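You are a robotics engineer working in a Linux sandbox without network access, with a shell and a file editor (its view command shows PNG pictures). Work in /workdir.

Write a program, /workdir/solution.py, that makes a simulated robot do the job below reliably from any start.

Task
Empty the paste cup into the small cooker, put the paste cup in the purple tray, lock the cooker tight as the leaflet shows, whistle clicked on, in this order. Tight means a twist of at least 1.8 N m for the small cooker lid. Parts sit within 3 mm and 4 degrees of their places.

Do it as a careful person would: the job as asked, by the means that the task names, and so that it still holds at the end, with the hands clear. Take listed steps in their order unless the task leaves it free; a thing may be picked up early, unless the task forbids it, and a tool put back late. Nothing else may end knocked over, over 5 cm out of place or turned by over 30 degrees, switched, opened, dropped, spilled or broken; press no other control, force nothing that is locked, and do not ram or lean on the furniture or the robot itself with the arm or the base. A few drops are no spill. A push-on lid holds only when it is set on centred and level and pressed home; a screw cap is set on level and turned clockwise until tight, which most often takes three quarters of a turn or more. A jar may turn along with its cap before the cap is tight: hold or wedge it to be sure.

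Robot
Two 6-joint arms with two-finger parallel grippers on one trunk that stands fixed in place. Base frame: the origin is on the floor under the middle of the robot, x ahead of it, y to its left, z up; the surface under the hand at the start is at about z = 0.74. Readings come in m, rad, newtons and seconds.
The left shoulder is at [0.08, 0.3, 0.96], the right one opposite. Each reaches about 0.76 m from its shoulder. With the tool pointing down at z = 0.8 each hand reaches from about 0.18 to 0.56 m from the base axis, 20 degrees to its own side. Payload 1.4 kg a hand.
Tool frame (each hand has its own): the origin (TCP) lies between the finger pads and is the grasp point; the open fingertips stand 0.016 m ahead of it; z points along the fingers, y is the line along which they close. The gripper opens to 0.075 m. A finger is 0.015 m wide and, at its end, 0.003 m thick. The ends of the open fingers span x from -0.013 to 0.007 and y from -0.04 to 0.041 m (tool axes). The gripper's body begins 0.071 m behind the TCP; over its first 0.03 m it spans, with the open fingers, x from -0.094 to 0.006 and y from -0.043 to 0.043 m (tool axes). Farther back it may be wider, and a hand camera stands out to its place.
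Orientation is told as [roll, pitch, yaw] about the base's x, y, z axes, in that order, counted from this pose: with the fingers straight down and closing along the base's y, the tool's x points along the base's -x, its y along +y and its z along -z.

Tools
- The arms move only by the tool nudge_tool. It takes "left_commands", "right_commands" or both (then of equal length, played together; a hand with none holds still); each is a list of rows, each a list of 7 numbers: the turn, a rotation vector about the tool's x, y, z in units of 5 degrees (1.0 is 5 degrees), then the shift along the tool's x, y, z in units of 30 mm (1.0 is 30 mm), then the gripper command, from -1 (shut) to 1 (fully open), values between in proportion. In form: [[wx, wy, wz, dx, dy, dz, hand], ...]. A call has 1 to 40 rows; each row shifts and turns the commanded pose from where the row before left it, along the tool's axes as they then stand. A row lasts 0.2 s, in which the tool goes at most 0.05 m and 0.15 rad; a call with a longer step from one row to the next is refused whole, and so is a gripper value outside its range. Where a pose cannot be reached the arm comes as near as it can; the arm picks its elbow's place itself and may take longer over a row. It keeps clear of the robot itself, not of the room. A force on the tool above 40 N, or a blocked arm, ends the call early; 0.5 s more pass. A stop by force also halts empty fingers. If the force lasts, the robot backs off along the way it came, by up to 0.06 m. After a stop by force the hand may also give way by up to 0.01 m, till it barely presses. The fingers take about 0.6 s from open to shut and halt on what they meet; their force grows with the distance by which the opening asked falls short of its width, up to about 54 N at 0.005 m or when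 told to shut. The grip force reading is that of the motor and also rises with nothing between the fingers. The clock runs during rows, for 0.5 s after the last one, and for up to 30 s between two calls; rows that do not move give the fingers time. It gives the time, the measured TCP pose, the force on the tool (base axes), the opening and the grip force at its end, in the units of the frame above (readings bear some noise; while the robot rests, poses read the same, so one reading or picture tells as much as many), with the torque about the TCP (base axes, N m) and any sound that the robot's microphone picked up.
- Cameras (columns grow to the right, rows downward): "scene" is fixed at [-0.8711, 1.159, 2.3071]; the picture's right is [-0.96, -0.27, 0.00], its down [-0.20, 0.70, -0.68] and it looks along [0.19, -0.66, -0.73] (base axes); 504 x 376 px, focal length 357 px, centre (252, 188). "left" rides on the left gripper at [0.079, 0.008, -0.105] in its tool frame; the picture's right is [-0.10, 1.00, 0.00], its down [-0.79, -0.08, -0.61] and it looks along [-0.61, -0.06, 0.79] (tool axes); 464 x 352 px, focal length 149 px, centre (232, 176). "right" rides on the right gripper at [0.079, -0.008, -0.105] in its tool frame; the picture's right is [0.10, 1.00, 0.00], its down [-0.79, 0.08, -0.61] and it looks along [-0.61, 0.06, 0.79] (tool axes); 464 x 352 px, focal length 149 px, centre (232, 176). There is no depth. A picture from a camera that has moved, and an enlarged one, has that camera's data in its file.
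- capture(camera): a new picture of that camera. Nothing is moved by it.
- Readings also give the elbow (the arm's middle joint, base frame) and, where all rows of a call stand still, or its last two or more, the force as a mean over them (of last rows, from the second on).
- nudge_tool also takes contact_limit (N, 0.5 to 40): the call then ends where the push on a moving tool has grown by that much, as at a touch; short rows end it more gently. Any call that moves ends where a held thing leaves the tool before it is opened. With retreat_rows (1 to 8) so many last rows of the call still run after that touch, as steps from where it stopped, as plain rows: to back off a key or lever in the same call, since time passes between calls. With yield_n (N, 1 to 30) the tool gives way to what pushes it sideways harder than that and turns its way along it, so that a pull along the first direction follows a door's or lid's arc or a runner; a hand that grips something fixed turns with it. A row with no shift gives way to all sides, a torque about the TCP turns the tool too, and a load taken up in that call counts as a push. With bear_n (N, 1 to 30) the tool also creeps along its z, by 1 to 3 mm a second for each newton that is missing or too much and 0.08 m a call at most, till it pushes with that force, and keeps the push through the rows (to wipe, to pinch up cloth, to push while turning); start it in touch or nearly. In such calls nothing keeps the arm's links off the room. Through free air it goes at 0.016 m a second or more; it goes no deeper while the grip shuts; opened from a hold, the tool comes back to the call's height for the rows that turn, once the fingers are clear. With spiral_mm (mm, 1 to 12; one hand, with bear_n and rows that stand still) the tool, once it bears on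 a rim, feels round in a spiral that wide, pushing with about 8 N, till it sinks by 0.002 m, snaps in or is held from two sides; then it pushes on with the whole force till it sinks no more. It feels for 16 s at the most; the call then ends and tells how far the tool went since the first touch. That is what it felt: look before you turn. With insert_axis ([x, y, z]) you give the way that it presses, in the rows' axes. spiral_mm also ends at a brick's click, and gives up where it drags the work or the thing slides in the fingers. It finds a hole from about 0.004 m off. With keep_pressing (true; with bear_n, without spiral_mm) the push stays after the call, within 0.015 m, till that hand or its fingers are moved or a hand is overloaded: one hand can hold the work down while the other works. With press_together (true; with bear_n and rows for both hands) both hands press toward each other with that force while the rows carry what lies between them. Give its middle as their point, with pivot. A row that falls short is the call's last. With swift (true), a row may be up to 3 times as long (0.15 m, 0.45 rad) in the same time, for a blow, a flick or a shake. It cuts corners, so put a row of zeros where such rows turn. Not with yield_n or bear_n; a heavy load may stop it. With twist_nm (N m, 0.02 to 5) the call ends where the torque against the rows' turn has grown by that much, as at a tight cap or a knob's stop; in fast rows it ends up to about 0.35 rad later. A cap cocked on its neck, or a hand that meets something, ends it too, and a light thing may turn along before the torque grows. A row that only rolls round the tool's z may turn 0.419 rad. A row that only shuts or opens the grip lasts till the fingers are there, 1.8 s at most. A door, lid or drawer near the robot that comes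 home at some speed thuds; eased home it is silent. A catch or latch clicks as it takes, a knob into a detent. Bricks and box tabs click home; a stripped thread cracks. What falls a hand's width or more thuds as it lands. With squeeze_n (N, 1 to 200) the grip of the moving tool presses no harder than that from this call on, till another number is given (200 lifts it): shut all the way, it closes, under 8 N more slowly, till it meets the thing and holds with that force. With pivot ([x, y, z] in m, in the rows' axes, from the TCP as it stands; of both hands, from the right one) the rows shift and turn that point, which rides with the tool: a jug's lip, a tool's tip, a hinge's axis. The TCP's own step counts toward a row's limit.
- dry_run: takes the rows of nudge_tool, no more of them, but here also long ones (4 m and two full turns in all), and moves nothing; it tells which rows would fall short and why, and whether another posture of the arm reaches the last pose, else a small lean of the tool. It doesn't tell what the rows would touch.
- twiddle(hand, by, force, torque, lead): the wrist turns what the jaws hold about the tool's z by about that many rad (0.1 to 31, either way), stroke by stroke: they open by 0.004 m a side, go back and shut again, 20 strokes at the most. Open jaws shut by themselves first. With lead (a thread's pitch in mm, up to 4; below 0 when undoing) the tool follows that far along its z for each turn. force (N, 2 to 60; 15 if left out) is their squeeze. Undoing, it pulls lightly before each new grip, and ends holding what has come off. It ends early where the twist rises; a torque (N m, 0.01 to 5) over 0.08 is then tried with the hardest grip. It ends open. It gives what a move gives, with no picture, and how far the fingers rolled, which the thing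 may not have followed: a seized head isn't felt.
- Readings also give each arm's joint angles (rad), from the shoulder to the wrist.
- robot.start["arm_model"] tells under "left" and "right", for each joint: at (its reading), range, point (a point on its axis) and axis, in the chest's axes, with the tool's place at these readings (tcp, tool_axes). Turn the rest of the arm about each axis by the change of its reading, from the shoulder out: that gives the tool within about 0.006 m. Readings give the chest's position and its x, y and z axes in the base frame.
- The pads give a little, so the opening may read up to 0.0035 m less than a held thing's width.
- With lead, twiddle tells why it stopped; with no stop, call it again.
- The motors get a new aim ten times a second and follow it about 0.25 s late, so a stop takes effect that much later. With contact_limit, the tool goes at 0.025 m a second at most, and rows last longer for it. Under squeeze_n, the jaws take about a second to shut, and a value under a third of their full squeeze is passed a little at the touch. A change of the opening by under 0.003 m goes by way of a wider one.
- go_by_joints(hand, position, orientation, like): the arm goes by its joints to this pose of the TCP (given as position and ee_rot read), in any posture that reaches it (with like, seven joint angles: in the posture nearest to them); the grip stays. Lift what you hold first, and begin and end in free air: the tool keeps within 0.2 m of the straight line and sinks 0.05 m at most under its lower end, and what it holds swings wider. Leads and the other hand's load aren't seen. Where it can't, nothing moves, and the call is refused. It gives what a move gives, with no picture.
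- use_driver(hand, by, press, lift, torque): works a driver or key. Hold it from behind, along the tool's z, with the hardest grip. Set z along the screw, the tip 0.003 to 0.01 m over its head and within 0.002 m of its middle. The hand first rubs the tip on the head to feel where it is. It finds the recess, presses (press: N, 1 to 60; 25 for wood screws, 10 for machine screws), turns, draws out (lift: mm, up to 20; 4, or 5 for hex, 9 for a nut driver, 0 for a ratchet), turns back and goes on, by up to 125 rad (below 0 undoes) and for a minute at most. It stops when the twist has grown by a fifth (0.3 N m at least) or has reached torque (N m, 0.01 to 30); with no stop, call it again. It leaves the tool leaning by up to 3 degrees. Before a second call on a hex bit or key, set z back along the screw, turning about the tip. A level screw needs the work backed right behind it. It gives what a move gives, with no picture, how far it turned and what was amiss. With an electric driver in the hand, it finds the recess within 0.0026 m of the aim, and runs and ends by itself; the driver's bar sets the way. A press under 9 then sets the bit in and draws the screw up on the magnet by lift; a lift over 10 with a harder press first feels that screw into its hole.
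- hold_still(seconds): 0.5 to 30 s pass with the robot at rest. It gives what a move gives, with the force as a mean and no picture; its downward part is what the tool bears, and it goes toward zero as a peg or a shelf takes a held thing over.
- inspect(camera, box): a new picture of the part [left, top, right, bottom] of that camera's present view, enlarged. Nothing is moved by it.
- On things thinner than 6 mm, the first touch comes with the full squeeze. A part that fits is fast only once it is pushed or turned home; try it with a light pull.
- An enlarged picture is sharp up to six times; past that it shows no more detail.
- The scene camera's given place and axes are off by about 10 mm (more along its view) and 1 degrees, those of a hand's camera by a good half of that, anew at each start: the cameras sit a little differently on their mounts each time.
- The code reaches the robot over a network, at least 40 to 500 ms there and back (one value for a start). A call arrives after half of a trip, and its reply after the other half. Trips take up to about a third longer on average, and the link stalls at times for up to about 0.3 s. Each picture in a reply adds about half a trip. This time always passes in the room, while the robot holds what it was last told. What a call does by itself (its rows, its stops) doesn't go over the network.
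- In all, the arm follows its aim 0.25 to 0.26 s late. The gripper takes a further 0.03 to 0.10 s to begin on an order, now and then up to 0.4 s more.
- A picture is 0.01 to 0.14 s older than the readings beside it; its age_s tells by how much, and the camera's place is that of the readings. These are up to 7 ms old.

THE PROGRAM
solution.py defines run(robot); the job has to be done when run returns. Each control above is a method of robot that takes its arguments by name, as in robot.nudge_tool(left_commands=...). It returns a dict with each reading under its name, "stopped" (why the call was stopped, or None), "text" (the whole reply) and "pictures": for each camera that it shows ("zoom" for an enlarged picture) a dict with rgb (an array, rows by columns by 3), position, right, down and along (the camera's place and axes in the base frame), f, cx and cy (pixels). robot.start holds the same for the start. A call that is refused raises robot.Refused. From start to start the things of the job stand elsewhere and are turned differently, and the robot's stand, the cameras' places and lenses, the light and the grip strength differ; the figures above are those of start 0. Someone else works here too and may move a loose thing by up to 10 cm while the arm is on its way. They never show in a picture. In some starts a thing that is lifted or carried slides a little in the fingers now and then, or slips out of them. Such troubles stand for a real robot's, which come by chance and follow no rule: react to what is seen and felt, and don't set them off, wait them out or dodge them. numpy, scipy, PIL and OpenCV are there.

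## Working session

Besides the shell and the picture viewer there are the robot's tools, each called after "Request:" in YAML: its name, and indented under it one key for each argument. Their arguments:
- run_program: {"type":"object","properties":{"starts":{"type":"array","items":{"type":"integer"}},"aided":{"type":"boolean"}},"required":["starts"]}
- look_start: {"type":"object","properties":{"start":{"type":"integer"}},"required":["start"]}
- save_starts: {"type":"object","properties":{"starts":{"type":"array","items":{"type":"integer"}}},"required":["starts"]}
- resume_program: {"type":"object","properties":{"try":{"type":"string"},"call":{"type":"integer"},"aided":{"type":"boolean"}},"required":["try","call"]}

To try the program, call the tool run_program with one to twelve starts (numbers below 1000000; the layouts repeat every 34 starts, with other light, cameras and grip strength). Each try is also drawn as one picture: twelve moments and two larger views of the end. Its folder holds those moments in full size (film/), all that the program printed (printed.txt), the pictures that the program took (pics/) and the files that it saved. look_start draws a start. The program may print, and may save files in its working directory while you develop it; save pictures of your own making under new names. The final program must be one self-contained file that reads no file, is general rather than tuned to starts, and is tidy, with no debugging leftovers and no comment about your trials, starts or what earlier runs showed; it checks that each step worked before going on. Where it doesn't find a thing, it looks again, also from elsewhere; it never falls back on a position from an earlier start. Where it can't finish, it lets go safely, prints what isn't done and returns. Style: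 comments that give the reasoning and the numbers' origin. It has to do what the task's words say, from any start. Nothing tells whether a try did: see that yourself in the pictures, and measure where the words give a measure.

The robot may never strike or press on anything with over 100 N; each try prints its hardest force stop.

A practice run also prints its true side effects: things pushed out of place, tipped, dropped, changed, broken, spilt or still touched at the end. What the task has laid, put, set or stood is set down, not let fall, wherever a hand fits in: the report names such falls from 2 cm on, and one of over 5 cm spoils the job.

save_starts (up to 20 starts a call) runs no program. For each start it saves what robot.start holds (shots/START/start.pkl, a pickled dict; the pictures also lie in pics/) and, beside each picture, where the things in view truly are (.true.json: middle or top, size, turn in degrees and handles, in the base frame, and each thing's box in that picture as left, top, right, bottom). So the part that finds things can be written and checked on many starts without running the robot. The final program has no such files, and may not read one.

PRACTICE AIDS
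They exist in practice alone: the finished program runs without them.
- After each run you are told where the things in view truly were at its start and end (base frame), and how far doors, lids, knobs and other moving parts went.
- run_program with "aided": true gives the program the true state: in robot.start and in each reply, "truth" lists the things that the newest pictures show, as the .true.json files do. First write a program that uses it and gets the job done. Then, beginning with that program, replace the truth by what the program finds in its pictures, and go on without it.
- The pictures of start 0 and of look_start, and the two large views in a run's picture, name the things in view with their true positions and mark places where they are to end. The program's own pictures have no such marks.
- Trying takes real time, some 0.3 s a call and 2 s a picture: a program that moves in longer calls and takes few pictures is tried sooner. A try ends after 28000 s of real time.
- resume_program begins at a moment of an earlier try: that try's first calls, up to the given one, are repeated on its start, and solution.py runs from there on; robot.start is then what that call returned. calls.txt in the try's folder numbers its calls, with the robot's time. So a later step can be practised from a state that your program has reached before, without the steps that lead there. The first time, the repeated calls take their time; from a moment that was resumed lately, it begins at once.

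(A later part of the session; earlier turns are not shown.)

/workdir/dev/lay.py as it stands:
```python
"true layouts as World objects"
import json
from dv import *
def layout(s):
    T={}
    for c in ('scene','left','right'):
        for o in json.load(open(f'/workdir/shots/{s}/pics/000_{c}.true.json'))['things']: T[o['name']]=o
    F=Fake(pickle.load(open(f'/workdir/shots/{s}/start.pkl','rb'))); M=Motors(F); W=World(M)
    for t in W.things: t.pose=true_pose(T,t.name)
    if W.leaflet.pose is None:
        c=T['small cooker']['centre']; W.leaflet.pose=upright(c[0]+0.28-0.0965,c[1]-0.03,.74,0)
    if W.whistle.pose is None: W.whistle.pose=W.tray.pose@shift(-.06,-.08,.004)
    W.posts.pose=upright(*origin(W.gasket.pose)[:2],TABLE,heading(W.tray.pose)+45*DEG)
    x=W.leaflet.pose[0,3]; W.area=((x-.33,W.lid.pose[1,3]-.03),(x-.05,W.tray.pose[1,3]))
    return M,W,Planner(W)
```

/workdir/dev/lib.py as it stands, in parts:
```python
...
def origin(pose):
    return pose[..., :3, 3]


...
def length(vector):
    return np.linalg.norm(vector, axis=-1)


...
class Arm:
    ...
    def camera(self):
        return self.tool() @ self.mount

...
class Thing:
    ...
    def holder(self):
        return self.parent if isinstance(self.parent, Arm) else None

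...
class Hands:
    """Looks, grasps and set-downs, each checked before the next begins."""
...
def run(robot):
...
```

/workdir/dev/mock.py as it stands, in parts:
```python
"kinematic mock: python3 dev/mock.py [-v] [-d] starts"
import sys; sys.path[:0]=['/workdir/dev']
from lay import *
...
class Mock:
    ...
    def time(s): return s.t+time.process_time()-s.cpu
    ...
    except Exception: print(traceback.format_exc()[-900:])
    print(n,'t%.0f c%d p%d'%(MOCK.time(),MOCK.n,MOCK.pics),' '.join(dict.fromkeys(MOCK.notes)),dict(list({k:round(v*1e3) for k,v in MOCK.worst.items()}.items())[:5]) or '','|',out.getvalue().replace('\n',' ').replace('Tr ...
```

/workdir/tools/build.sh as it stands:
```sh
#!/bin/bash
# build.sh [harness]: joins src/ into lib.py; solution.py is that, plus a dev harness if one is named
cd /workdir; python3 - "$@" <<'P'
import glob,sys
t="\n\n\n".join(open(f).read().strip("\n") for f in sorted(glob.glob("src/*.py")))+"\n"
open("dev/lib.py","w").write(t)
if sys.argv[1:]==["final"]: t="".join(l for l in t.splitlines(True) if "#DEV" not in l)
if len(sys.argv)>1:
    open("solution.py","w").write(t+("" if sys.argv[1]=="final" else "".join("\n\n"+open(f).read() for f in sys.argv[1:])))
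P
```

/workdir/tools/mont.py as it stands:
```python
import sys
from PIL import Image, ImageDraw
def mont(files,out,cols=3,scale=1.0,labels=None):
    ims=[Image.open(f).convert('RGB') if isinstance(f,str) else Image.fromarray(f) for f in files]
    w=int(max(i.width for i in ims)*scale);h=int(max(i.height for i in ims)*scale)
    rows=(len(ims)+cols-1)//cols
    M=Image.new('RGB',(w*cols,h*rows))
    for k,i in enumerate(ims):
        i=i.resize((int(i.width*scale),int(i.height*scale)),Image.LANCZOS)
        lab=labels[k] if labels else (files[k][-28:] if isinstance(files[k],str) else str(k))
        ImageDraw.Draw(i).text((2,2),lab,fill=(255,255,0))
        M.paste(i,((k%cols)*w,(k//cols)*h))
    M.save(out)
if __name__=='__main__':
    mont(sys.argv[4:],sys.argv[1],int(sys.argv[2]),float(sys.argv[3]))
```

View /workdir/tmp/w47.png

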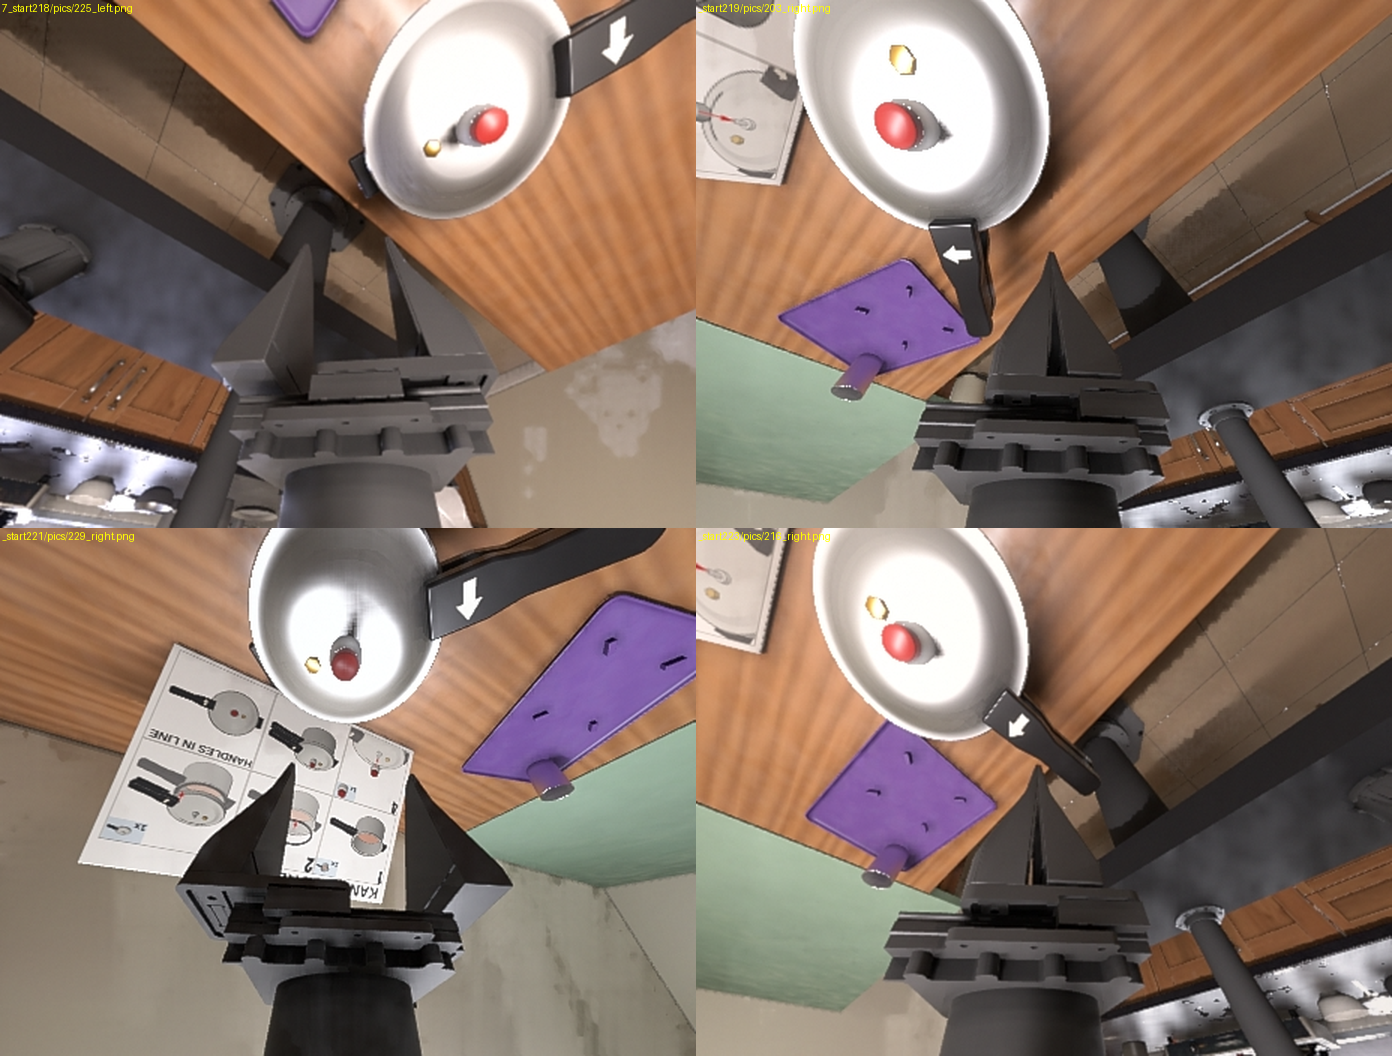

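```bash
cd /workdir && cat > tmp/t11.py <<'E'
import sys; sys.path[:0]=['/workdir/dev']
import mock
from mock import *
SEE=Hands.see
def go(n,name):
    mock.MOCK=M=Mock(n,False); out=io.StringIO(); bad=[]
    def see(J,arm,*things):
        t=things[0]
        if len(things)==1 and t.name==name and not t.holder():
            e=origin(arm.camera())
            if not bad: bad.append(e)
            M.notes.append('d%d'%(length(e-bad[0])*1e3))
            if length(e-bad[0])<0.03: return []
        return SEE(J,arm,*things)
    Hands.see=see
    try:
        with contextlib.redirect_stdout(out): lib.run(M)
    except Exception: print(traceback.format_exc()[-900:])
    print(n,name,'t%.0f c%d'%(M.time(),M.n),' '.join(dict.fromkeys(M.notes)),{k:round(v*1e3) for k,v in M.worst.items()} or '','|',out.getvalue().replace('\n',' ').replace('Trouble: ',''),flush=True)
for a in sys.argv[1:]:
    n,name=a.split(':'); go(int(n),name)
E
export OMP_NUM_THREADS=1; (timeout 400 python3 tmp/t11.py 13:cup 2:cup 24:whistle > tmp/a.txt 2>&1 &  timeout 400 python3 tmp/t11.py 5:gasket 9:lid 28:cup > tmp/b.txt 2>&1; wait); cat tmp/a.txt tmp/b.txt
```

```text
13 cup t564 c232 d0 d1 d163 C54 d51 C77 g1.2 L129 l2.4/26.7 W186 w2.8  | the cup is not where it was. the cup is not where it was. the cup is not where it was. The lid is locked; the twist read 2.7 N m. The whistle has clicked on. All steps are done. 
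2 cup t383 c147 d0 d1 d66 C45 g0.5 l3.2/26.3 w1.8 {101: -14, 103: -3} | the cup is not where it was. the cup is not where it was. The lid is locked; the twist read 2.7 N m. The whistle has clicked on. All steps are done. 
24 whistle t384 c156 C31 g0.5 l1.8/26.5 d0 d22 d209 w1.2  | The lid is locked; the twist read 2.7 N m. the whistle is not where it was. the whistle is not where it was. The whistle has clicked on. All steps are done. 
5 gasket t376 c144 C32 d0 d25 d283 g0.7 l2.6/26.3 w1.6  | the gasket is not where it was. the gasket is not where it was. The lid is locked; the twist read 2.7 N m. The whistle has clicked on. All steps are done. 
9 lid t292 c121 C32 G55 g0.2 d0 d2 d3  | the lid is not where it was. the lid is not where it was. the lid is not where it was. the lid is not where it was. the lid is not where it was. the lid is not where it was. Not done: set the lid on; turn the lid tight; click the whistle on; see that the cup still stands in the tray. 
28 cup t368 c146 d0 d1 d66 C45 g1.4 l2.7/26.3 w2.6  | the cup is not where it was. the cup is not where it was. The lid is locked; the twist read 2.7 N m. The whistle has clicked on. All steps are done. 
```

```bash
cd /workdir && sed -n 29,90p dev/mock.py; export OMP_NUM_THREADS=1; (timeout 400 python3 tmp/t11.py 2:cup -v 2>&1 | cut -c1-170 > tmp/a.txt &  timeout 400 python3 dev/mock.py 2 > tmp/b.txt 2>&1; wait); cat tmp/b.txt; grep -n "" tmp/a.txt | sed -n 1,5p; wc tmp/a.txt
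```

```text
    def nudge_tool(s,**kw):
        if s.n>260: raise TimeoutError
        W=s.W; text=''; stopped=None; rows={a:kw[a.name+'_commands'] for a in s.M.arms if a.name+'_commands' in kw}; n=len(next(iter(rows.values()))); assert 1<=n<=40
        for i in range(n):
            for a,r in rows.items():
                r=np.array(r[i]); assert length(r[:3])*5*DEG<=.15 and length(r[3:6])*.03<=.05 and abs(r[6])<=1
                a.cmd=a.cmd@small_move(np.r_[r[:3]*5*DEG,r[3:6]*.03]); c=a.solve(a.cmd); held=W.held(a)
                if a.slack(c)<-.01*DEG: s.notes.append('limit %s call %d'%(a.name,s.n+1))
                a.force,a.point=(held.weight*UP,place(held.pose,held.centre)[0]) if held else (np.zeros(3),np.zeros(3))
                lead=c-a.sag(a.q)-a.q; q=np.where(abs(lead)>LAG*1.2,c-a.sag(a.q)-np.sign(lead)*LAG*s.rng.uniform(.8,1.2,6),a.q); old=a.q; a.q=q; a.frozen=False
                if held and held is s.drop and (s.poured or held is not W.cup) and low(held)>TABLE+.04 and (held is not W.cup or lean(held.world())<.1):
                    s.fall-=1
                    if s.fall<0:
                        for _ in range(500):
                            p=upright(*(origin(held.world())[:2]+s.rng.normal(size=2)*.06),TABLE,s.rng.uniform(0,7)); p[2,3]=W.floor(origin(p)); p=p@shift(-.02,0,.014 if held is W.whistle else .0247)@turn(1,np.pi/2)
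                            if s.P.room_at(held,p[None])[0]>0.002 and gap(W.tray,W.tray.world(),balls(place(p,held.skin),0.))>0: break
                        held.pose,held.parent=p,None; s.notes.append('fell(%.2f,%.2f,%d)'%(*origin(p)[:2],np.arctan2(p[1,2],p[0,2])/DEG)); s.drop=held=None; stopped='left the tool'
                if held:
                    down=getattr(a,'down',None)
                    if down and low(held)<down[0]+.001:
                        ang=heading(a.cmd@invert(down[2])); b=shift(*origin(a.tool(down[1])@held.pose))
                        a.q=a.solve(b@turn(2,ang*(abs(ang)>3*DEG))@invert(b)@a.tool(down[1]))
                    else:
                        sup,z=s.support(held); a.down=None
                        if z>low(held) and origin(a.tool()-a.tool(old))[2]<0:
                            a.q=a.q+SHOULDER*(z-low(held))/a.jacobian(a.q,origin(held.pose))[2,1]; a.down=(z,a.q,a.cmd)
                            pass
                    if held is W.whistle and length(origin(held.world()-W.lid.world())[:2])<.004 and origin(held.world()-W.lid.world())[2]<.041 and not s.snapped: s.snapped=True; text+='heard: snap'
                    if held is W.cup and lean(held.world())>100*DEG: s.poured=True
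                a.lastc=c
                if a.width<.001 and W.lid.parent is W.pot:
                    tip=place(invert(W.pot.world())@a.tool(),PUSH_POINT[None])[0]
                    was=place(invert(W.pot.world())@a.tool(old),PUSH_POINT[None])[0]
                    if was[0]>.1 and (was[2]<.095 and tip[1]>-.014 and was[1]<0 or .1<was[2]<.13 and tip[1]<.014 and was[1]>0): a.q=old; a.frozen=True; tip=was
                    if .1<tip[2]<.13 and tip[1]>0 and tip[0]>.1: W.lid.pose=upright(0,0,LID_SEAT,min(heading(W.lid.pose),max(0,np.arctan2(tip[1]-.014,tip[0])-.1*a.frozen)))
                o=(r[6]+1)/2*OPEN
                if held and o>s.P.holds[held].width+.003:
                    sup,z=s.support(held); p=held.world(); off=low(held)-z
                    if off>.003: s.notes.append('%s fell %.0f'%(held.name,off*1e3))
                    p=shift(z=-off)@p if lean(p)>.7 else upright(*origin(p)[:2],z-.003*(held is W.gasket and sup is W.pot),heading(p)); held.parent=sup; held.pose=p if sup is None else invert(sup.world())@p
                    if sup: s.notes.append('%s%.1f'%(held.name[0],length(held.pose[:2,3])*1e3)+('/%.1f'%(heading(held.pose)/DEG) if held.turns else ''))
                    else: s.notes.append(held.name[0].upper()+'_'*int(lean(p)>.7)+'%d'%s.n)
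                    held=None; a.down=False
                if held is W.lid and getattr(a,'down',None) and s.support(held)[0]: p=held.world(); held.pose=invert(a.tool())@upright(*origin(p)[:3],heading(p))
                if not held and o==0 and a.width>.002:
                    for t,h in s.P.holds.items():
                        if length(origin(t.world()@h.tools)-origin(a.tool())).min()<.011 and not t.holder(): t.pose=invert(a.tool())@t.world(); t.parent=a; held=t; z=invert(t.pose); k=np.degrees(np.arctan2(-z[2,0],-z[2,2])); s.notes+=['%s@%d'%(t.name[0],k)]*int(bool(t.side) and not 20<k<60)
                a.width=s.P.holds[held].width if held else o
                s.disturb(a)
                if i%2==0:
                    oth=s.P.other(a); tch=[t for t in W.things if t.name not in('tray','leaflet','posts')]
                    near=[t for t in tch if length(origin(t.world())-origin(a.tool()))<t.size+.03]
                    room=s.P.clearance(a,a.q,a.width,held,None,touch=near,others=s.P.bulk(oth,oth.q))
                    if room<0 and not (a.width<.001 and oth.width<.001 and room>-.012): s.worst[s.n+1]=min(room,s.worst.get(s.n+1,0))
            if stopped:
                for a in rows: a.cmd=a.tool()
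                break
        s.t+=.2*n+.8; s.n+=1; r={'stopped':stopped,'text':text,'time_s':s.time()}
        for a in s.M.arms:
            T=a.tool(); k=a.name+'_'
            r.update({k+'position':origin(T),k+'ee_rot':Rotation.from_matrix((T@DOWN)[:3,:3]).as_euler('xyz'),k+'width':a.width,k+'wrist_torque':[0,0,2.5*a.frozen],k+'contact_force':[0,0,0]})
        return r
2 t342 c129 p43 C31 g0.5 l1.5/26.1 w2.5 {84: -15, 86: -2} | The lid is locked; the twist read 2.7 N m. The whistle has clicked on. OK 
1:2 cup t384 c147 d0 d1 d66 C45 g0.5 l3.2/26.3 w1.8 {101: -14, 103: -3} |   0   0.0 survey   1   2.6  search    1   2.6   travel r (0.330,-0.299,1.081) t20 miss(0.1,-0.0,-0
2:Traceback (most recent call last):
3:  File "/workdir/tmp/t11.py", line 21, in <module>
4:    n,name=a.split(':'); go(int(n),name)
5:    ^^^^^^
  6  53 369 tmp/a.txt
```

```bash
cd /workdir && export OMP_NUM_THREADS=1; timeout 400 python3 dev/mock.py -v 2 2>&1 | cut -c1-150 | awk '$1>=78 && $1<=90'; cp -r src old/src_n; tools/build.sh final; python3 -m py_compile solution.py; grep -c DEV solution.py; awk 'length>120' solution.py; wc solution.py; python3 -m pyflakes solution.py 2>&1 | head
```

```text
 78 194.9   sink 23.4 lid rel(-1.5,-0.2,98.0) l2.6 y36.4 F(0.0,0.0,0.0) lead(0.0,1.4,0.0,0.0,-0.0,-0.0) 
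 81 198.2  SEATED True lid (-0.2,1.3) up 0.0 tilt 0.0 yaw 36.4
 82 201.4  release lid pot
 83 203.0   jaws r 70 -> 70.0
 84 205.3   straight r to(0.449,-0.179,0.933) miss(-0.3,-0.1,0.1) rot(0.0,0.1,-0.0)
 85 206.2 tighten
 86 209.7  travel r (0.299,-0.480,1.080) t19 miss(-0.1,-0.0,0.0,0.1,-0.1,-0.1)
 87 215.5  travel l (0.418,-0.038,0.867) t57 miss(0.0,0.1,0.1,-0.0,0.1,-0.0)
 88 219.8  travel r (0.355,-0.226,0.908) t58 miss(-0.1,-0.0,-0.0,-0.1,-0.0,-0.0)
 89 222.7  settled (-0.0,0.2,0.7)
 89 222.7  settled (0.0,-0.1,0.4)
0
  2325  16149 128170 solution.py
python3.13: No module named pyflakes
```

Request:
run_program:
  starts: [226,227,228,229,230,231,232,233,234,235,236,237]

```text
start 226: the program ran to its end; ended at 376 s after 207 calls; force stops 0; side effects: none; picture: runs/048_start226/film.png
truly, at the start (base frame, m): paste cup middle [0.444, -0.324, 0.776], turned -104.0 degrees; small cooker middle [0.509, -0.157, 0.794], turned 150.0 degrees; kanji tray top [0.471, 0.212, 0.744], turned -5.0 degrees; gasket middle [0.475, 0.267, 0.757], turned -5.0 degrees; small cooker lid middle [0.499, -0.508, 0.765], turned -4.0 degrees; red-topped whistle middle [0.403, 0.133, 0.759], turned 175.0 degrees; purple tray middle [0.471, 0.212, 0.747], turned -5.0 degrees; leaflet middle [0.787, -0.185, 0.873], turned -90.0 degrees
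truly, at the end (base frame, m): paste cup middle [0.528, 0.096, 0.78], turned -69.0 degrees; small cooker middle [0.509, -0.157, 0.794], turned 147.0 degrees; kanji tray top [0.471, 0.212, 0.744], turned -5.0 degrees; small cooker lid middle [0.504, -0.15, 0.862], turned 144.0 degrees; red-topped whistle middle [0.555, -0.187, 0.89], turned 149.0 degrees
The lid is locked; the twist read 3.3 N m.
The whistle has clicked on.
All steps are done.

start 227: the program ran to its end; ended at 276 s after 164 calls; force stops 0; side effects: none; picture: runs/048_start227/film.png
truly, at the start (base frame, m): paste cup middle [0.437, -0.165, 0.776], turned -90.0 degrees; small cooker middle [0.504, -0.008, 0.794], turned 152.0 degrees; kanji tray top [0.501, 0.403, 0.744], turned -85.0 degrees; gasket middle [0.556, 0.407, 0.757], turned -85.0 degrees; small cooker lid middle [0.498, -0.313, 0.765], turned -176.0 degrees; red-topped whistle middle [0.411, 0.455, 0.759], turned 95.0 degrees; purple tray middle [0.501, 0.403, 0.747], turned -85.0 degrees
truly, at the end (base frame, m): paste cup middle [0.397, 0.328, 0.78], turned -36.0 degrees; small cooker middle [0.503, -0.01, 0.794], turned 143.0 degrees; kanji tray top [0.501, 0.403, 0.744], turned -85.0 degrees; small cooker lid middle [0.497, -0.005, 0.862], turned 144.0 degrees; red-topped whistle middle [0.547, -0.043, 0.889], turned 38.0 degrees; purple tray middle [0.501, 0.403, 0.747], turned -85.0 degrees
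The lid is locked; the twist read 3.7 N m.
The whistle has clicked on.
All steps are done.

start 228: the program ran to its end; ended at 304 s after 168 calls; force stops 0; side effects: none; picture: runs/048_start228/film.png
truly, at the start (base frame, m): paste cup middle [0.387, -0.165, 0.776], turned -90.0 degrees; small cooker middle [0.459, -0.007, 0.794], turned 150.0 degrees; kanji tray top [0.487, 0.383, 0.744], turned 89.0 degrees; gasket middle [0.432, 0.384, 0.757], turned 89.0 degrees; small cooker lid middle [0.471, -0.301, 0.765], turned -180.0 degrees; red-topped whistle middle [0.57, 0.321, 0.759], turned -91.0 degrees; purple tray middle [0.487, 0.383, 0.747], turned 89.0 degrees; leaflet middle [0.737, -0.035, 0.873], turned -90.0 degrees
truly, at the end (base frame, m): paste cup middle [0.599, 0.436, 0.78], turned -25.0 degrees; small cooker middle [0.459, -0.009, 0.794], turned 139.0 degrees; kanji tray top [0.487, 0.383, 0.744], turned 89.0 degrees; small cooker lid middle [0.453, -0.004, 0.862], turned 139.0 degrees; purple tray middle [0.487, 0.383, 0.747], turned 89.0 degrees
The lid is locked; the twist read 3.5 N m.
The whistle has clicked on.
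All steps are done.

start 229: the program ran to its end; ended at 543 s after 253 calls; force stops 0; side effects: none; picture: runs/048_start229/film.png
truly, at the start (base frame, m): paste cup middle [0.444, -0.269, 0.776], turned -95.0 degrees; small cooker middle [0.509, -0.107, 0.794], turned 150.0 degrees; kanji tray top [0.58, 0.268, 0.744], turned -112.0 degrees; gasket middle [0.631, 0.248, 0.757], turned -112.0 degrees; small cooker lid middle [0.464, -0.508, 0.765], turned -99.0 degrees; red-topped whistle middle [0.524, 0.356, 0.759], turned 68.0 degrees; purple tray middle [0.58, 0.268, 0.747], turned -112.0 degrees; leaflet middle [0.787, -0.135, 0.873], turned -90.0 degrees
truly, at the end (base frame, m): paste cup middle [0.457, 0.248, 0.78], turned -36.0 degrees; small cooker middle [0.509, -0.107, 0.794], turned 136.0 degrees; kanji tray top [0.58, 0.268, 0.744], turned -112.0 degrees; small cooker lid middle [0.503, -0.102, 0.862], turned 136.0 degrees; red-topped whistle middle [0.549, -0.145, 0.889], turned 91.0 degrees
Trouble: the gasket has left its seat.
The lid is locked; the twist read 3.5 N m.
The whistle has clicked on.
All steps are done.

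start 230: the program ran to its end; ended at 294 s after 170 calls; force stops 0; side effects: none; picture: runs/048_start230/film.png
truly, at the start (base frame, m): paste cup middle [0.383, -0.225, 0.776], turned -94.0 degrees; small cooker middle [0.459, -0.057, 0.794], turned 150.0 degrees; kanji tray top [0.447, 0.309, 0.744], turned 106.0 degrees; gasket middle [0.395, 0.294, 0.757], turned 106.0 degrees; small cooker lid middle [0.466, -0.468, 0.765], turned 157.0 degrees; red-topped whistle middle [0.546, 0.275, 0.759], turned -74.0 degrees; purple tray middle [0.447, 0.309, 0.747], turned 106.0 degrees; leaflet middle [0.737, -0.085, 0.873], turned -90.0 degrees
truly, at the end (base frame, m): paste cup middle [0.534, 0.395, 0.78], turned 2.0 degrees; small cooker middle [0.458, -0.057, 0.794], turned 146.0 degrees; kanji tray top [0.447, 0.309, 0.744], turned 106.0 degrees; small cooker lid middle [0.451, -0.052, 0.862], turned 146.0 degrees; red-topped whistle middle [0.503, -0.088, 0.889], turned -118.0 degrees; purple tray middle [0.447, 0.309, 0.747], turned 106.0 degrees
The lid is locked; the twist read 3.1 N m.
The whistle has clicked on.
All steps are done.

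start 231: the program ran to its end; ended at 377 s after 210 calls; force stops 0; side effects: none; picture: runs/048_start231/film.png
truly, at the start (base frame, m): paste cup middle [0.449, -0.222, 0.776], turned -86.0 degrees; small cooker middle [0.509, -0.057, 0.794], turned 150.0 degrees; kanji tray top [0.485, 0.357, 0.744], turned 95.0 degrees; gasket middle [0.43, 0.352, 0.757], turned 95.0 degrees; small cooker lid middle [0.483, -0.456, 0.765], turned -56.0 degrees; red-topped whistle middle [0.575, 0.305, 0.759], turned -85.0 degrees; purple tray middle [0.485, 0.357, 0.747], turned 95.0 degrees; leaflet middle [0.787, -0.085, 0.873], turned -90.0 degrees
truly, at the end (base frame, m): paste cup middle [0.584, 0.427, 0.78], turned -18.0 degrees; small cooker middle [0.508, -0.059, 0.794], turned 137.0 degrees; kanji tray top [0.485, 0.357, 0.744], turned 95.0 degrees; small cooker lid middle [0.502, -0.053, 0.862], turned 136.0 degrees; purple tray middle [0.485, 0.357, 0.747], turned 95.0 degrees
The lid is locked; the twist read 3.8 N m.
The whistle has clicked on.
All steps are done.

start 232: the program ran to its end; ended at 419 s after 211 calls; force stops 0; side effects: none; picture: runs/048_start232/film.png
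truly, at the start (base frame, m): paste cup middle [0.415, -0.274, 0.776], turned -91.0 degrees; small cooker middle [0.459, -0.107, 0.794], turned 150.0 degrees; kanji tray top [0.447, 0.161, 0.744], turned -91.0 degrees; gasket middle [0.502, 0.16, 0.757], turned -91.0 degrees; small cooker lid middle [0.456, -0.428, 0.765], turned 173.0 degrees; red-topped whistle middle [0.363, 0.222, 0.759], turned 89.0 degrees; purple tray middle [0.447, 0.161, 0.747], turned -91.0 degrees; leaflet middle [0.737, -0.135, 0.873], turned -90.0 degrees
truly, at the end (base frame, m): paste cup middle [0.337, 0.1, 0.78], turned -30.0 degrees; small cooker middle [0.454, -0.108, 0.794], turned 131.0 degrees; kanji tray top [0.447, 0.161, 0.744], turned -91.0 degrees; small cooker lid middle [0.447, -0.103, 0.862], turned 132.0 degrees; red-topped whistle middle [0.489, -0.15, 0.889], turned 71.0 degrees
Trouble: stopped in row 10 (right hand): the held thing left the tool; the commanded pose is now the measured one.
Trouble: stopped in row 8 (right hand): the held thing left the tool; the commanded pose is now the measured one.
The lid is locked; the twist read 2.7 N m.
The whistle has clicked on.
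All steps are done.

start 233: the program ran to its end; ended at 406 s after 207 calls; force stops 0; side effects: none; picture: runs/048_start233/film.png
truly, at the start (base frame, m): paste cup middle [0.407, -0.227, 0.776], turned -84.0 degrees; small cooker middle [0.459, -0.057, 0.794], turned 150.0 degrees; kanji tray top [0.452, 0.278, 0.744], turned 175.0 degrees; gasket middle [0.447, 0.224, 0.757], turned 175.0 degrees; small cooker lid middle [0.447, -0.427, 0.765], turned 8.0 degrees; red-topped whistle middle [0.519, 0.358, 0.759], turned -5.0 degrees; purple tray middle [0.452, 0.278, 0.747], turned 175.0 degrees; leaflet middle [0.737, -0.085, 0.873], turned -90.0 degrees
truly, at the end (base frame, m): paste cup middle [0.4, 0.392, 0.78], turned -22.0 degrees; small cooker middle [0.459, -0.058, 0.794], turned 145.0 degrees; kanji tray top [0.452, 0.278, 0.744], turned 175.0 degrees; small cooker lid middle [0.452, -0.055, 0.862], turned 146.0 degrees; purple tray middle [0.452, 0.278, 0.747], turned 175.0 degrees
The lid is locked; the twist read 3.6 N m.
The whistle has clicked on.
All steps are done.

start 234: the program ran to its end; ended at 340 s after 169 calls; force stops 0; side effects: none; picture: runs/048_start234/film.png
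truly, at the start (base frame, m): paste cup middle [0.379, -0.274, 0.776], turned -89.0 degrees; small cooker middle [0.459, -0.107, 0.794], turned 150.0 degrees; kanji tray top [0.45, 0.262, 0.744], turned 72.0 degrees; gasket middle [0.397, 0.279, 0.757], turned 72.0 degrees; small cooker lid middle [0.459, -0.415, 0.765], turned 180.0 degrees; red-topped whistle middle [0.512, 0.179, 0.759], turned -108.0 degrees; purple tray middle [0.45, 0.262, 0.747], turned 72.0 degrees; leaflet middle [0.737, -0.135, 0.873], turned -90.0 degrees
truly, at the end (base frame, m): paste cup middle [0.574, 0.285, 0.78], turned -27.0 degrees; small cooker middle [0.457, -0.108, 0.794], turned 146.0 degrees; kanji tray top [0.45, 0.262, 0.744], turned 72.0 degrees; small cooker lid middle [0.451, -0.103, 0.862], turned 146.0 degrees; purple tray middle [0.45, 0.262, 0.747], turned 72.0 degrees
The lid is locked; the twist read 3.3 N m.
The whistle has clicked on.
All steps are done.

start 235: the program ran to its end; ended at 480 s after 248 calls; force stops 0; side effects: none; picture: runs/048_start235/film.png
truly, at the start (base frame, m): paste cup middle [0.437, -0.22, 0.776], turned -101.0 degrees; small cooker middle [0.509, -0.057, 0.794], turned 150.0 degrees; kanji tray top [0.476, 0.295, 0.744], turned -9.0 degrees; gasket middle [0.485, 0.349, 0.757], turned -9.0 degrees; small cooker lid middle [0.496, -0.372, 0.765], turned -175.0 degrees; red-topped whistle middle [0.403, 0.221, 0.759], turned 171.0 degrees; purple tray middle [0.476, 0.295, 0.747], turned -9.0 degrees; leaflet middle [0.787, -0.085, 0.873], turned -90.0 degrees
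truly, at the end (base frame, m): paste cup middle [0.522, 0.179, 0.78], turned -57.0 degrees; small cooker middle [0.507, -0.057, 0.794], turned 144.0 degrees; kanji tray top [0.478, 0.296, 0.744], turned -9.0 degrees; small cooker lid middle [0.501, -0.053, 0.862], turned 145.0 degrees; red-topped whistle middle [0.552, -0.09, 0.889], turned 132.0 degrees; purple tray middle [0.478, 0.296, 0.747], turned -9.0 degrees
The lid is locked; the twist read 3.6 N m.
Trouble: the whistle is not where it was.
Trouble: stopped in row 10 (left hand): the held thing left the tool; the commanded pose is now the measured one.
Trouble: stopped in row 10 (left hand): the held thing left the tool; the commanded pose is now the measured one.
The whistle has clicked on.
All steps are done.

start 236: the program ran to its end; ended at 192 s after 95 calls; force stops 0; side effects: none; picture: runs/048_start236/film.png
truly, at the start (base frame, m): paste cup middle [0.466, -0.221, 0.776], turned -169.0 degrees; small cooker middle [0.548, -0.072, 0.794], turned 3.0 degrees; kanji tray top [0.556, 0.258, 0.744], turned -77.0 degrees; gasket middle [0.609, 0.27, 0.757], turned -77.0 degrees; small cooker lid middle [0.529, -0.492, 0.765], turned 73.0 degrees; red-topped whistle middle [0.46, 0.298, 0.759], turned 103.0 degrees; purple tray middle [0.556, 0.258, 0.747], turned -77.0 degrees
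truly, at the end (base frame, m): paste cup middle [0.495, -0.047, 0.782], turned -105.0 degrees; small cooker middle [0.548, -0.072, 0.794], turned 3.0 degrees; kanji tray top [0.556, 0.258, 0.744], turned -77.0 degrees; gasket middle [0.609, 0.27, 0.757], turned -77.0 degrees; small cooker lid middle [0.529, -0.492, 0.765], turned 73.0 degrees; red-topped whistle middle [0.46, 0.298, 0.759], turned 103.0 degrees
Trouble: stopped in row 16 (right hand): the held thing left the tool; the commanded pose is now the measured one.
Trouble: not found: cup.
Trouble: the cup has fallen over with the paste in it.
Trouble: the cup has fallen over with the paste in it.
Trouble: the cup has fallen over with the paste in it.
Trouble: the cup has fallen over with the paste in it.
Not done: empty the paste cup into the cooker; put the cup in the tray; lay the gasket in the rim; set the lid on; turn the lid tight; click the whistle on; see that the cup still stands in the tray.

start 237: the program ran to its end; ended at 277 s after 160 calls; force stops 0; side effects: none; picture: runs/048_start237/film.png
truly, at the start (base frame, m): paste cup middle [0.402, -0.157, 0.776], turned -7.0 degrees; small cooker middle [0.479, 0.023, 0.794], turned 176.0 degrees; kanji tray top [0.509, 0.32, 0.744], turned -86.0 degrees; gasket middle [0.564, 0.324, 0.757], turned -86.0 degrees; small cooker lid middle [0.483, -0.323, 0.765], turned -176.0 degrees; red-topped whistle middle [0.42, 0.374, 0.759], turned 94.0 degrees; purple tray middle [0.509, 0.32, 0.747], turned -86.0 degrees
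truly, at the end (base frame, m): paste cup middle [0.407, 0.248, 0.78], turned 38.0 degrees; small cooker middle [0.478, 0.023, 0.794], turned 175.0 degrees; kanji tray top [0.509, 0.32, 0.744], turned -86.0 degrees; small cooker lid middle [0.47, 0.023, 0.862], turned 176.0 degrees; red-topped whistle middle [0.533, 0.018, 0.889], turned 110.0 degrees; purple tray middle [0.509, 0.32, 0.747], turned -86.0 degrees
The lid is locked; the twist read 2.9 N m.
The whistle has clicked on.
All steps are done.
```

```bash
cd /workdir; ls runs/048_start236; cut -c1-150 runs/048_start236/calls.txt | sed -n 1,50p; ls runs/048_start236/pics/*.png | head -40 | xargs -n1 basename | tr '\n' ' '
```

```text
calls.txt
film
film.png
pics
printed.txt
solution.py
1 0.1 s inspect
2 0.2 s inspect
3 2.7 s nudge_tool
4 2.8 s capture
5 3.6 s capture
6 6.7 s nudge_tool
7 6.8 s capture
8 11.6 s nudge_tool
9 11.6 s capture
10 14.3 s nudge_tool
11 14.4 s inspect
12 16.9 s nudge_tool
13 18.3 s nudge_tool
14 21.1 s nudge_tool
15 21.2 s inspect
16 26.2 s nudge_tool
17 28.8 s nudge_tool
18 31.1 s nudge_tool
19 35.1 s nudge_tool
20 36.5 s nudge_tool
21 42.1 s nudge_tool
22 42.2 s capture
23 48.9 s nudge_tool
24 49.0 s capture
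25 51.9 s nudge_tool
26 52.0 s capture
27 56.1 s nudge_tool
28 56.1 s capture
29 59.8 s nudge_tool
30 59.9 s capture
31 63.3 s nudge_tool
32 63.4 s capture
33 67.0 s nudge_tool
34 67.0 s capture
35 70.7 s nudge_tool
36 70.8 s capture
37 75.1 s nudge_tool
38 75.1 s capture
39 79.3 s nudge_tool
40 79.4 s capture
41 82.9 s nudge_tool
42 82.9 s capture
43 86.7 s nudge_tool
44 86.8 s capture
45 89.7 s nudge_tool
46 89.8 s capture
47 92.8 s nudge_tool
48 92.9 s capture
49 96.7 s nudge_tool
50 96.8 s capture
000_left.png 000_right.png 000_scene.png 001_zoom.png 002_zoom.png 004_right.png 005_left.png 008_right.png 010_right.png 013_zoom.png 018_zoom.png 028_right.png 031_right.png 033_right.png 036_right.png 038_right.png 041_left.png 043_right.png 046_left.png 048_right.png 051_left.png 053_right.png 056_left.png 058_right.png 061_left.png 063_right.png 066_left.png 068_right.png 071_left.png 073_right.png 076_left.png 081_right.png 084_right.png 086_right.png 088_right.png 089_zoom.png 093_right.png 096_right.png 097_zoom.png 100_right.png 
```

View /workdir/runs/048_start236/film.png

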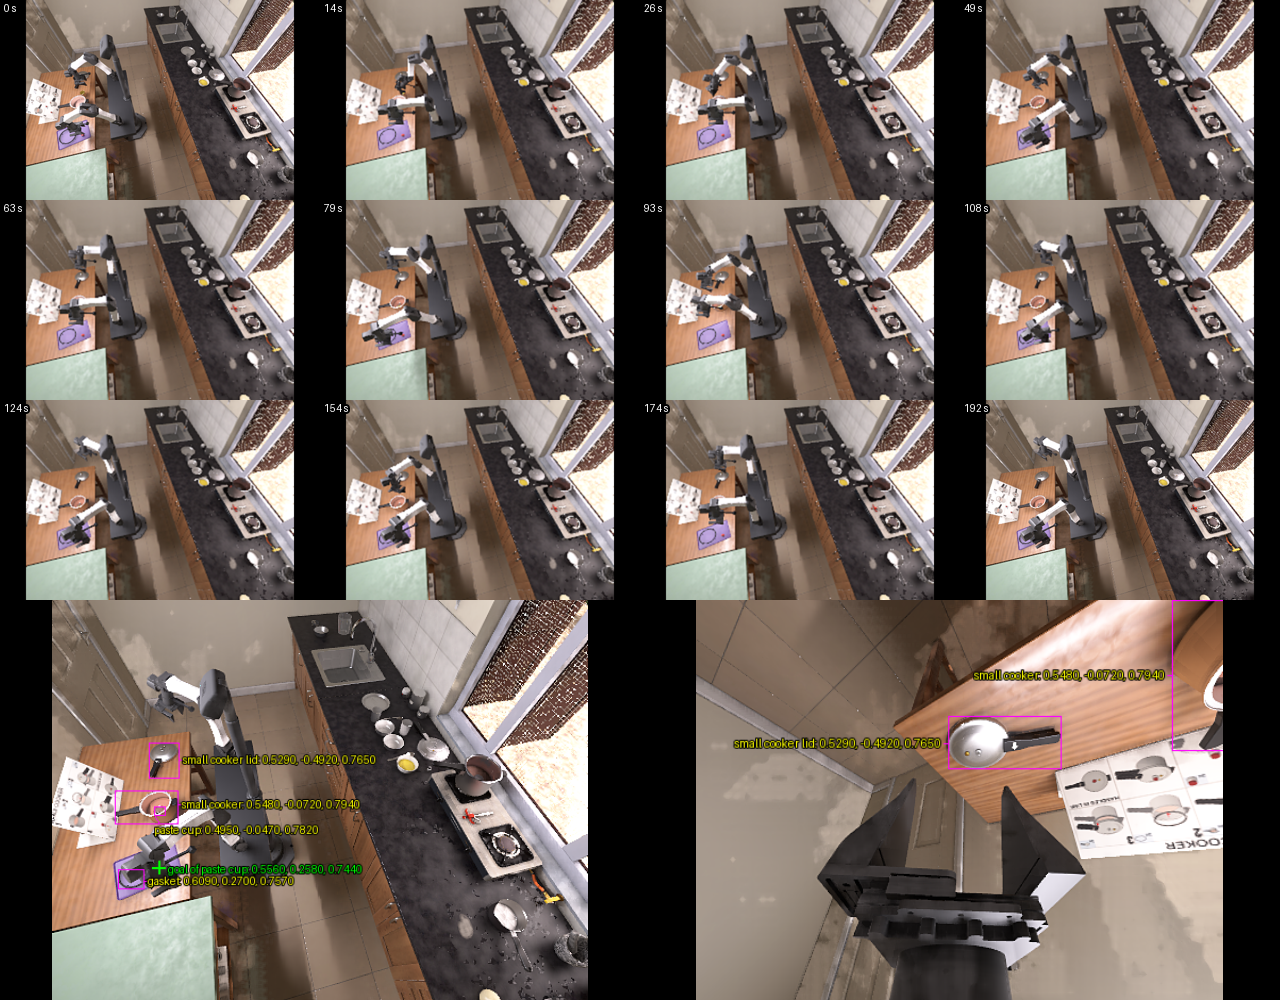

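```bash
cd /workdir && P=runs/048_start236/pics; python3 tools/mont.py tmp/m.png 3 1.2 $P/018_zoom.png $P/028_right.png $P/031_right.png $P/088_right.png $P/089_zoom.png $P/097_zoom.png; sed -n 1,62p src/50_plan.py; grep -n "def pour" -A32 src/50_plan.py
```

```text
# ------------------------------------------------------------------ planning

ROOM = 0.010  # least clearance at the work, about twice the calibrated error of the hand
TRANSIT = 0.025  # least clearance on the way, where the soft arm strays more
SHY = 0.04  # more between the arms, since the robot's own guard halts them up to 6 cm apart
SLACK = 3.5 * DEG  # kept from the joints' limits, for friction lag and later corrections
RISE = np.array([0, 0.025, 0.06])  # every grasp and every place is entered from above, through these heights
ALL_ROUND = np.arange(0, 360, 10) * DEG
SHELF = [Block((-0.3, 0.168), (-0.42, 0.42), 0, 0.87), Drum(0.06, 0, 2)]  # the robot's own shelf and mast

PUSH_POINT = np.array([-0.006, 0, 0.015])  # the shut fingertips' corner that meets a handle's side
PUSH_HEIGHT = {1: 0.076, -1: LID_SEAT + 0.017}  # low on the pot's handle and on the lid's, as pushing fingers ride up
# Readings of the twist, in N m. The joints' friction may add 0.5 to the 1.8 that are asked; some more is aimed at.
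TIGHT, TWIST = 2.3, 2.6
LOCK_STEP = 3 * DEG  # 1 cm at the handles' ends, over which the soft arms gain about 5 N
LOCK_TURN = 36.5 * DEG  # from setting the lid on to its stop, where the handles are in line


class Hold:
    """How a thing is held.

    `tools` are tool poses in its frame, each with a merit. The jaws come with `opening` and stop at
    `width`. `allowed` is the error that the grasp bears, in mm: along the hand, along the jaws, and upward.
    """

    def __init__(self, tools, merit, opening, width, allowed, yaws=ALL_ROUND):
        self.tools = turn(2, yaws) @ tools[:, None]  # a round thing may be held from any side
        self.merit, self.opening, self.width = np.asarray(merit, float), opening, width
        self.allowed, self.yaws = allowed, yaws


class Goal:
    """Poses at which a thing may be set down, each with a merit, relative to the thing that is to bear it.

    A close fit has an `entry`: the height above the seat at which the thing must be centred.
    """

    def __init__(self, support, poses, merit=0.0, entry=None):
        self.support, self.poses, self.merit, self.entry = support, poses, merit + np.zeros(len(poses)), entry

    def frame(self):
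        return np.eye(4) if self.support is None else self.support.world()


def make_holds(world):
    """The hand leans outward, since that adds reach and brings the work into its camera's view.

    Tilts are in degrees. The cup's and the whistle's odd ones are for picking them up when they have fallen over.
    """
    cup, rim, lid, knob = (np.array(tilts) for tilts in (
        (25, 35, 45, 55, -40, -52, -70, -90, 90, 110, 130), (38, 38, 26, 26, 46, 46), (20, 32, 8, -6, 20, 32, 8, 41),
        (40, 28, 48, -42, -55, -72, -90, 65, 78, 92, 108, 122, 136)))
    # The gasket is pinched across its section, the fingertips' lower corner level with its underside.
    corner = 0.016 * np.cos(rim * DEG) + 0.006 * np.sin(rim * DEG)
    by_the_ends = shift(z=0.0155) @ turn(0, np.array([90, -90]) * DEG)
    sides, backward = np.array([1, -1] * 3), np.repeat([0, 1], 4)
    return {
        world.cup: Hold(hand(0, 0, 0.047, 0, cup * DEG), -1.5 * (abs(cup - 40) > 20), OPEN, 0.0535, (2, 3, 4)),
        world.gasket: Hold(hand(GASKET_RADIUS, -0.004 * sides, corner, sides * np.pi / 2, rim * DEG),
                           -abs(rim - 38) / 50, 0.03, 0.0068, (5, 2, 1.2)),
        # The lid is heavy, so it is held where the handle joins it.
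        world.lid: Hold(hand(0.105, 0, 0.031 + 0.002 * (lid > 40), np.pi * (1 - backward), lid * DEG),
232:    def pour(self, arm, grip):
233-        """The best way to tip the held cup over the pot: (score, the cup's poses in the pot's frame)."""
234-        pot, cup = self.world.pot, self.world.cup
235-        angle = np.arange(0, 141, 10)[:, None, None] * DEG
236-        # The lip stays 1 cm short of the pot's axis, as the paste leaves it with some speed.
237-        lip = turn(2, ALL_ROUND[:, None]) @ shift(-0.01) @ turn(1, angle)
238-        tipped = lip @ shift(-0.028, 0, -0.072) @ turn(2, ALL_ROUND)
239-        above = pot.world() @ shift(z=0.165) @ tipped @ invert(grip)
240-        tipped = tipped[:, arm.slack(arm.solve(above[[0, 5, 11]])).min(0) > -5 * DEG]
241-        if tipped.shape[1] == 0:
242-            return -np.inf, None
243-        # It is as low as it can be with cup and hand 15 mm above the plane of the rim.
244-        body = np.vstack([*hand_parts(self.holds[cup].width), balls(place(grip, cup.skin), 0.0)])
245-        height = POT_TOP + 0.015 - (place(tipped @ invert(grip), body[:, :3])[..., 2] - body[:, 3]).min(-1)
246-        tipped = shift(z=height) @ tipped
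247-        q = arm.solve(pot.world() @ tipped @ invert(grip))
248-        slack = np.minimum.accumulate(arm.slack(q))
249-        smooth = abs(np.diff(q, axis=0, prepend=q[:1])).max(-1) < 35 * DEG
250-        room = self.clearance(arm, q, self.holds[cup].width, cup, grip)
251-        count = np.logical_and.accumulate((slack > 2.5 * DEG) & smooth & (room > ROOM)).sum(0)
252-        # The paste runs from 55 degrees on and is out by 110; more tilt clears the last of it.
253-        score = np.where(count > 11, 0.3 * (count - 12) + np.minimum(slack[11] / (10 * DEG), 1), -np.inf)
254-        score -= 12 * (height[6:12].max(0) - 0.16)
255-        best = np.argmax(score)
256-        return score[best], tipped[:count[best], best]
257-
258-    def push_poses(self, pot, way, angles, radius, skew, tilt):
259-        """Tool poses that push, the pot's handle anticlockwise (way 1) or the lid's clockwise (way -1)."""
260-        tip = turn(2, angles) @ shift(radius, -way * 0.014, PUSH_HEIGHT[way]) @ turn(2, -angles)
261-        return pot @ tip @ hand(0, 0, 0, way * np.pi / 2 + skew, tilt) @ shift(*-PUSH_POINT)
262-
263-    def pushes(self, pot, arm, way, radius, angles):
264-        """The ways for an arm to push a handle between two angles, as (score, role, last posture)."""
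```

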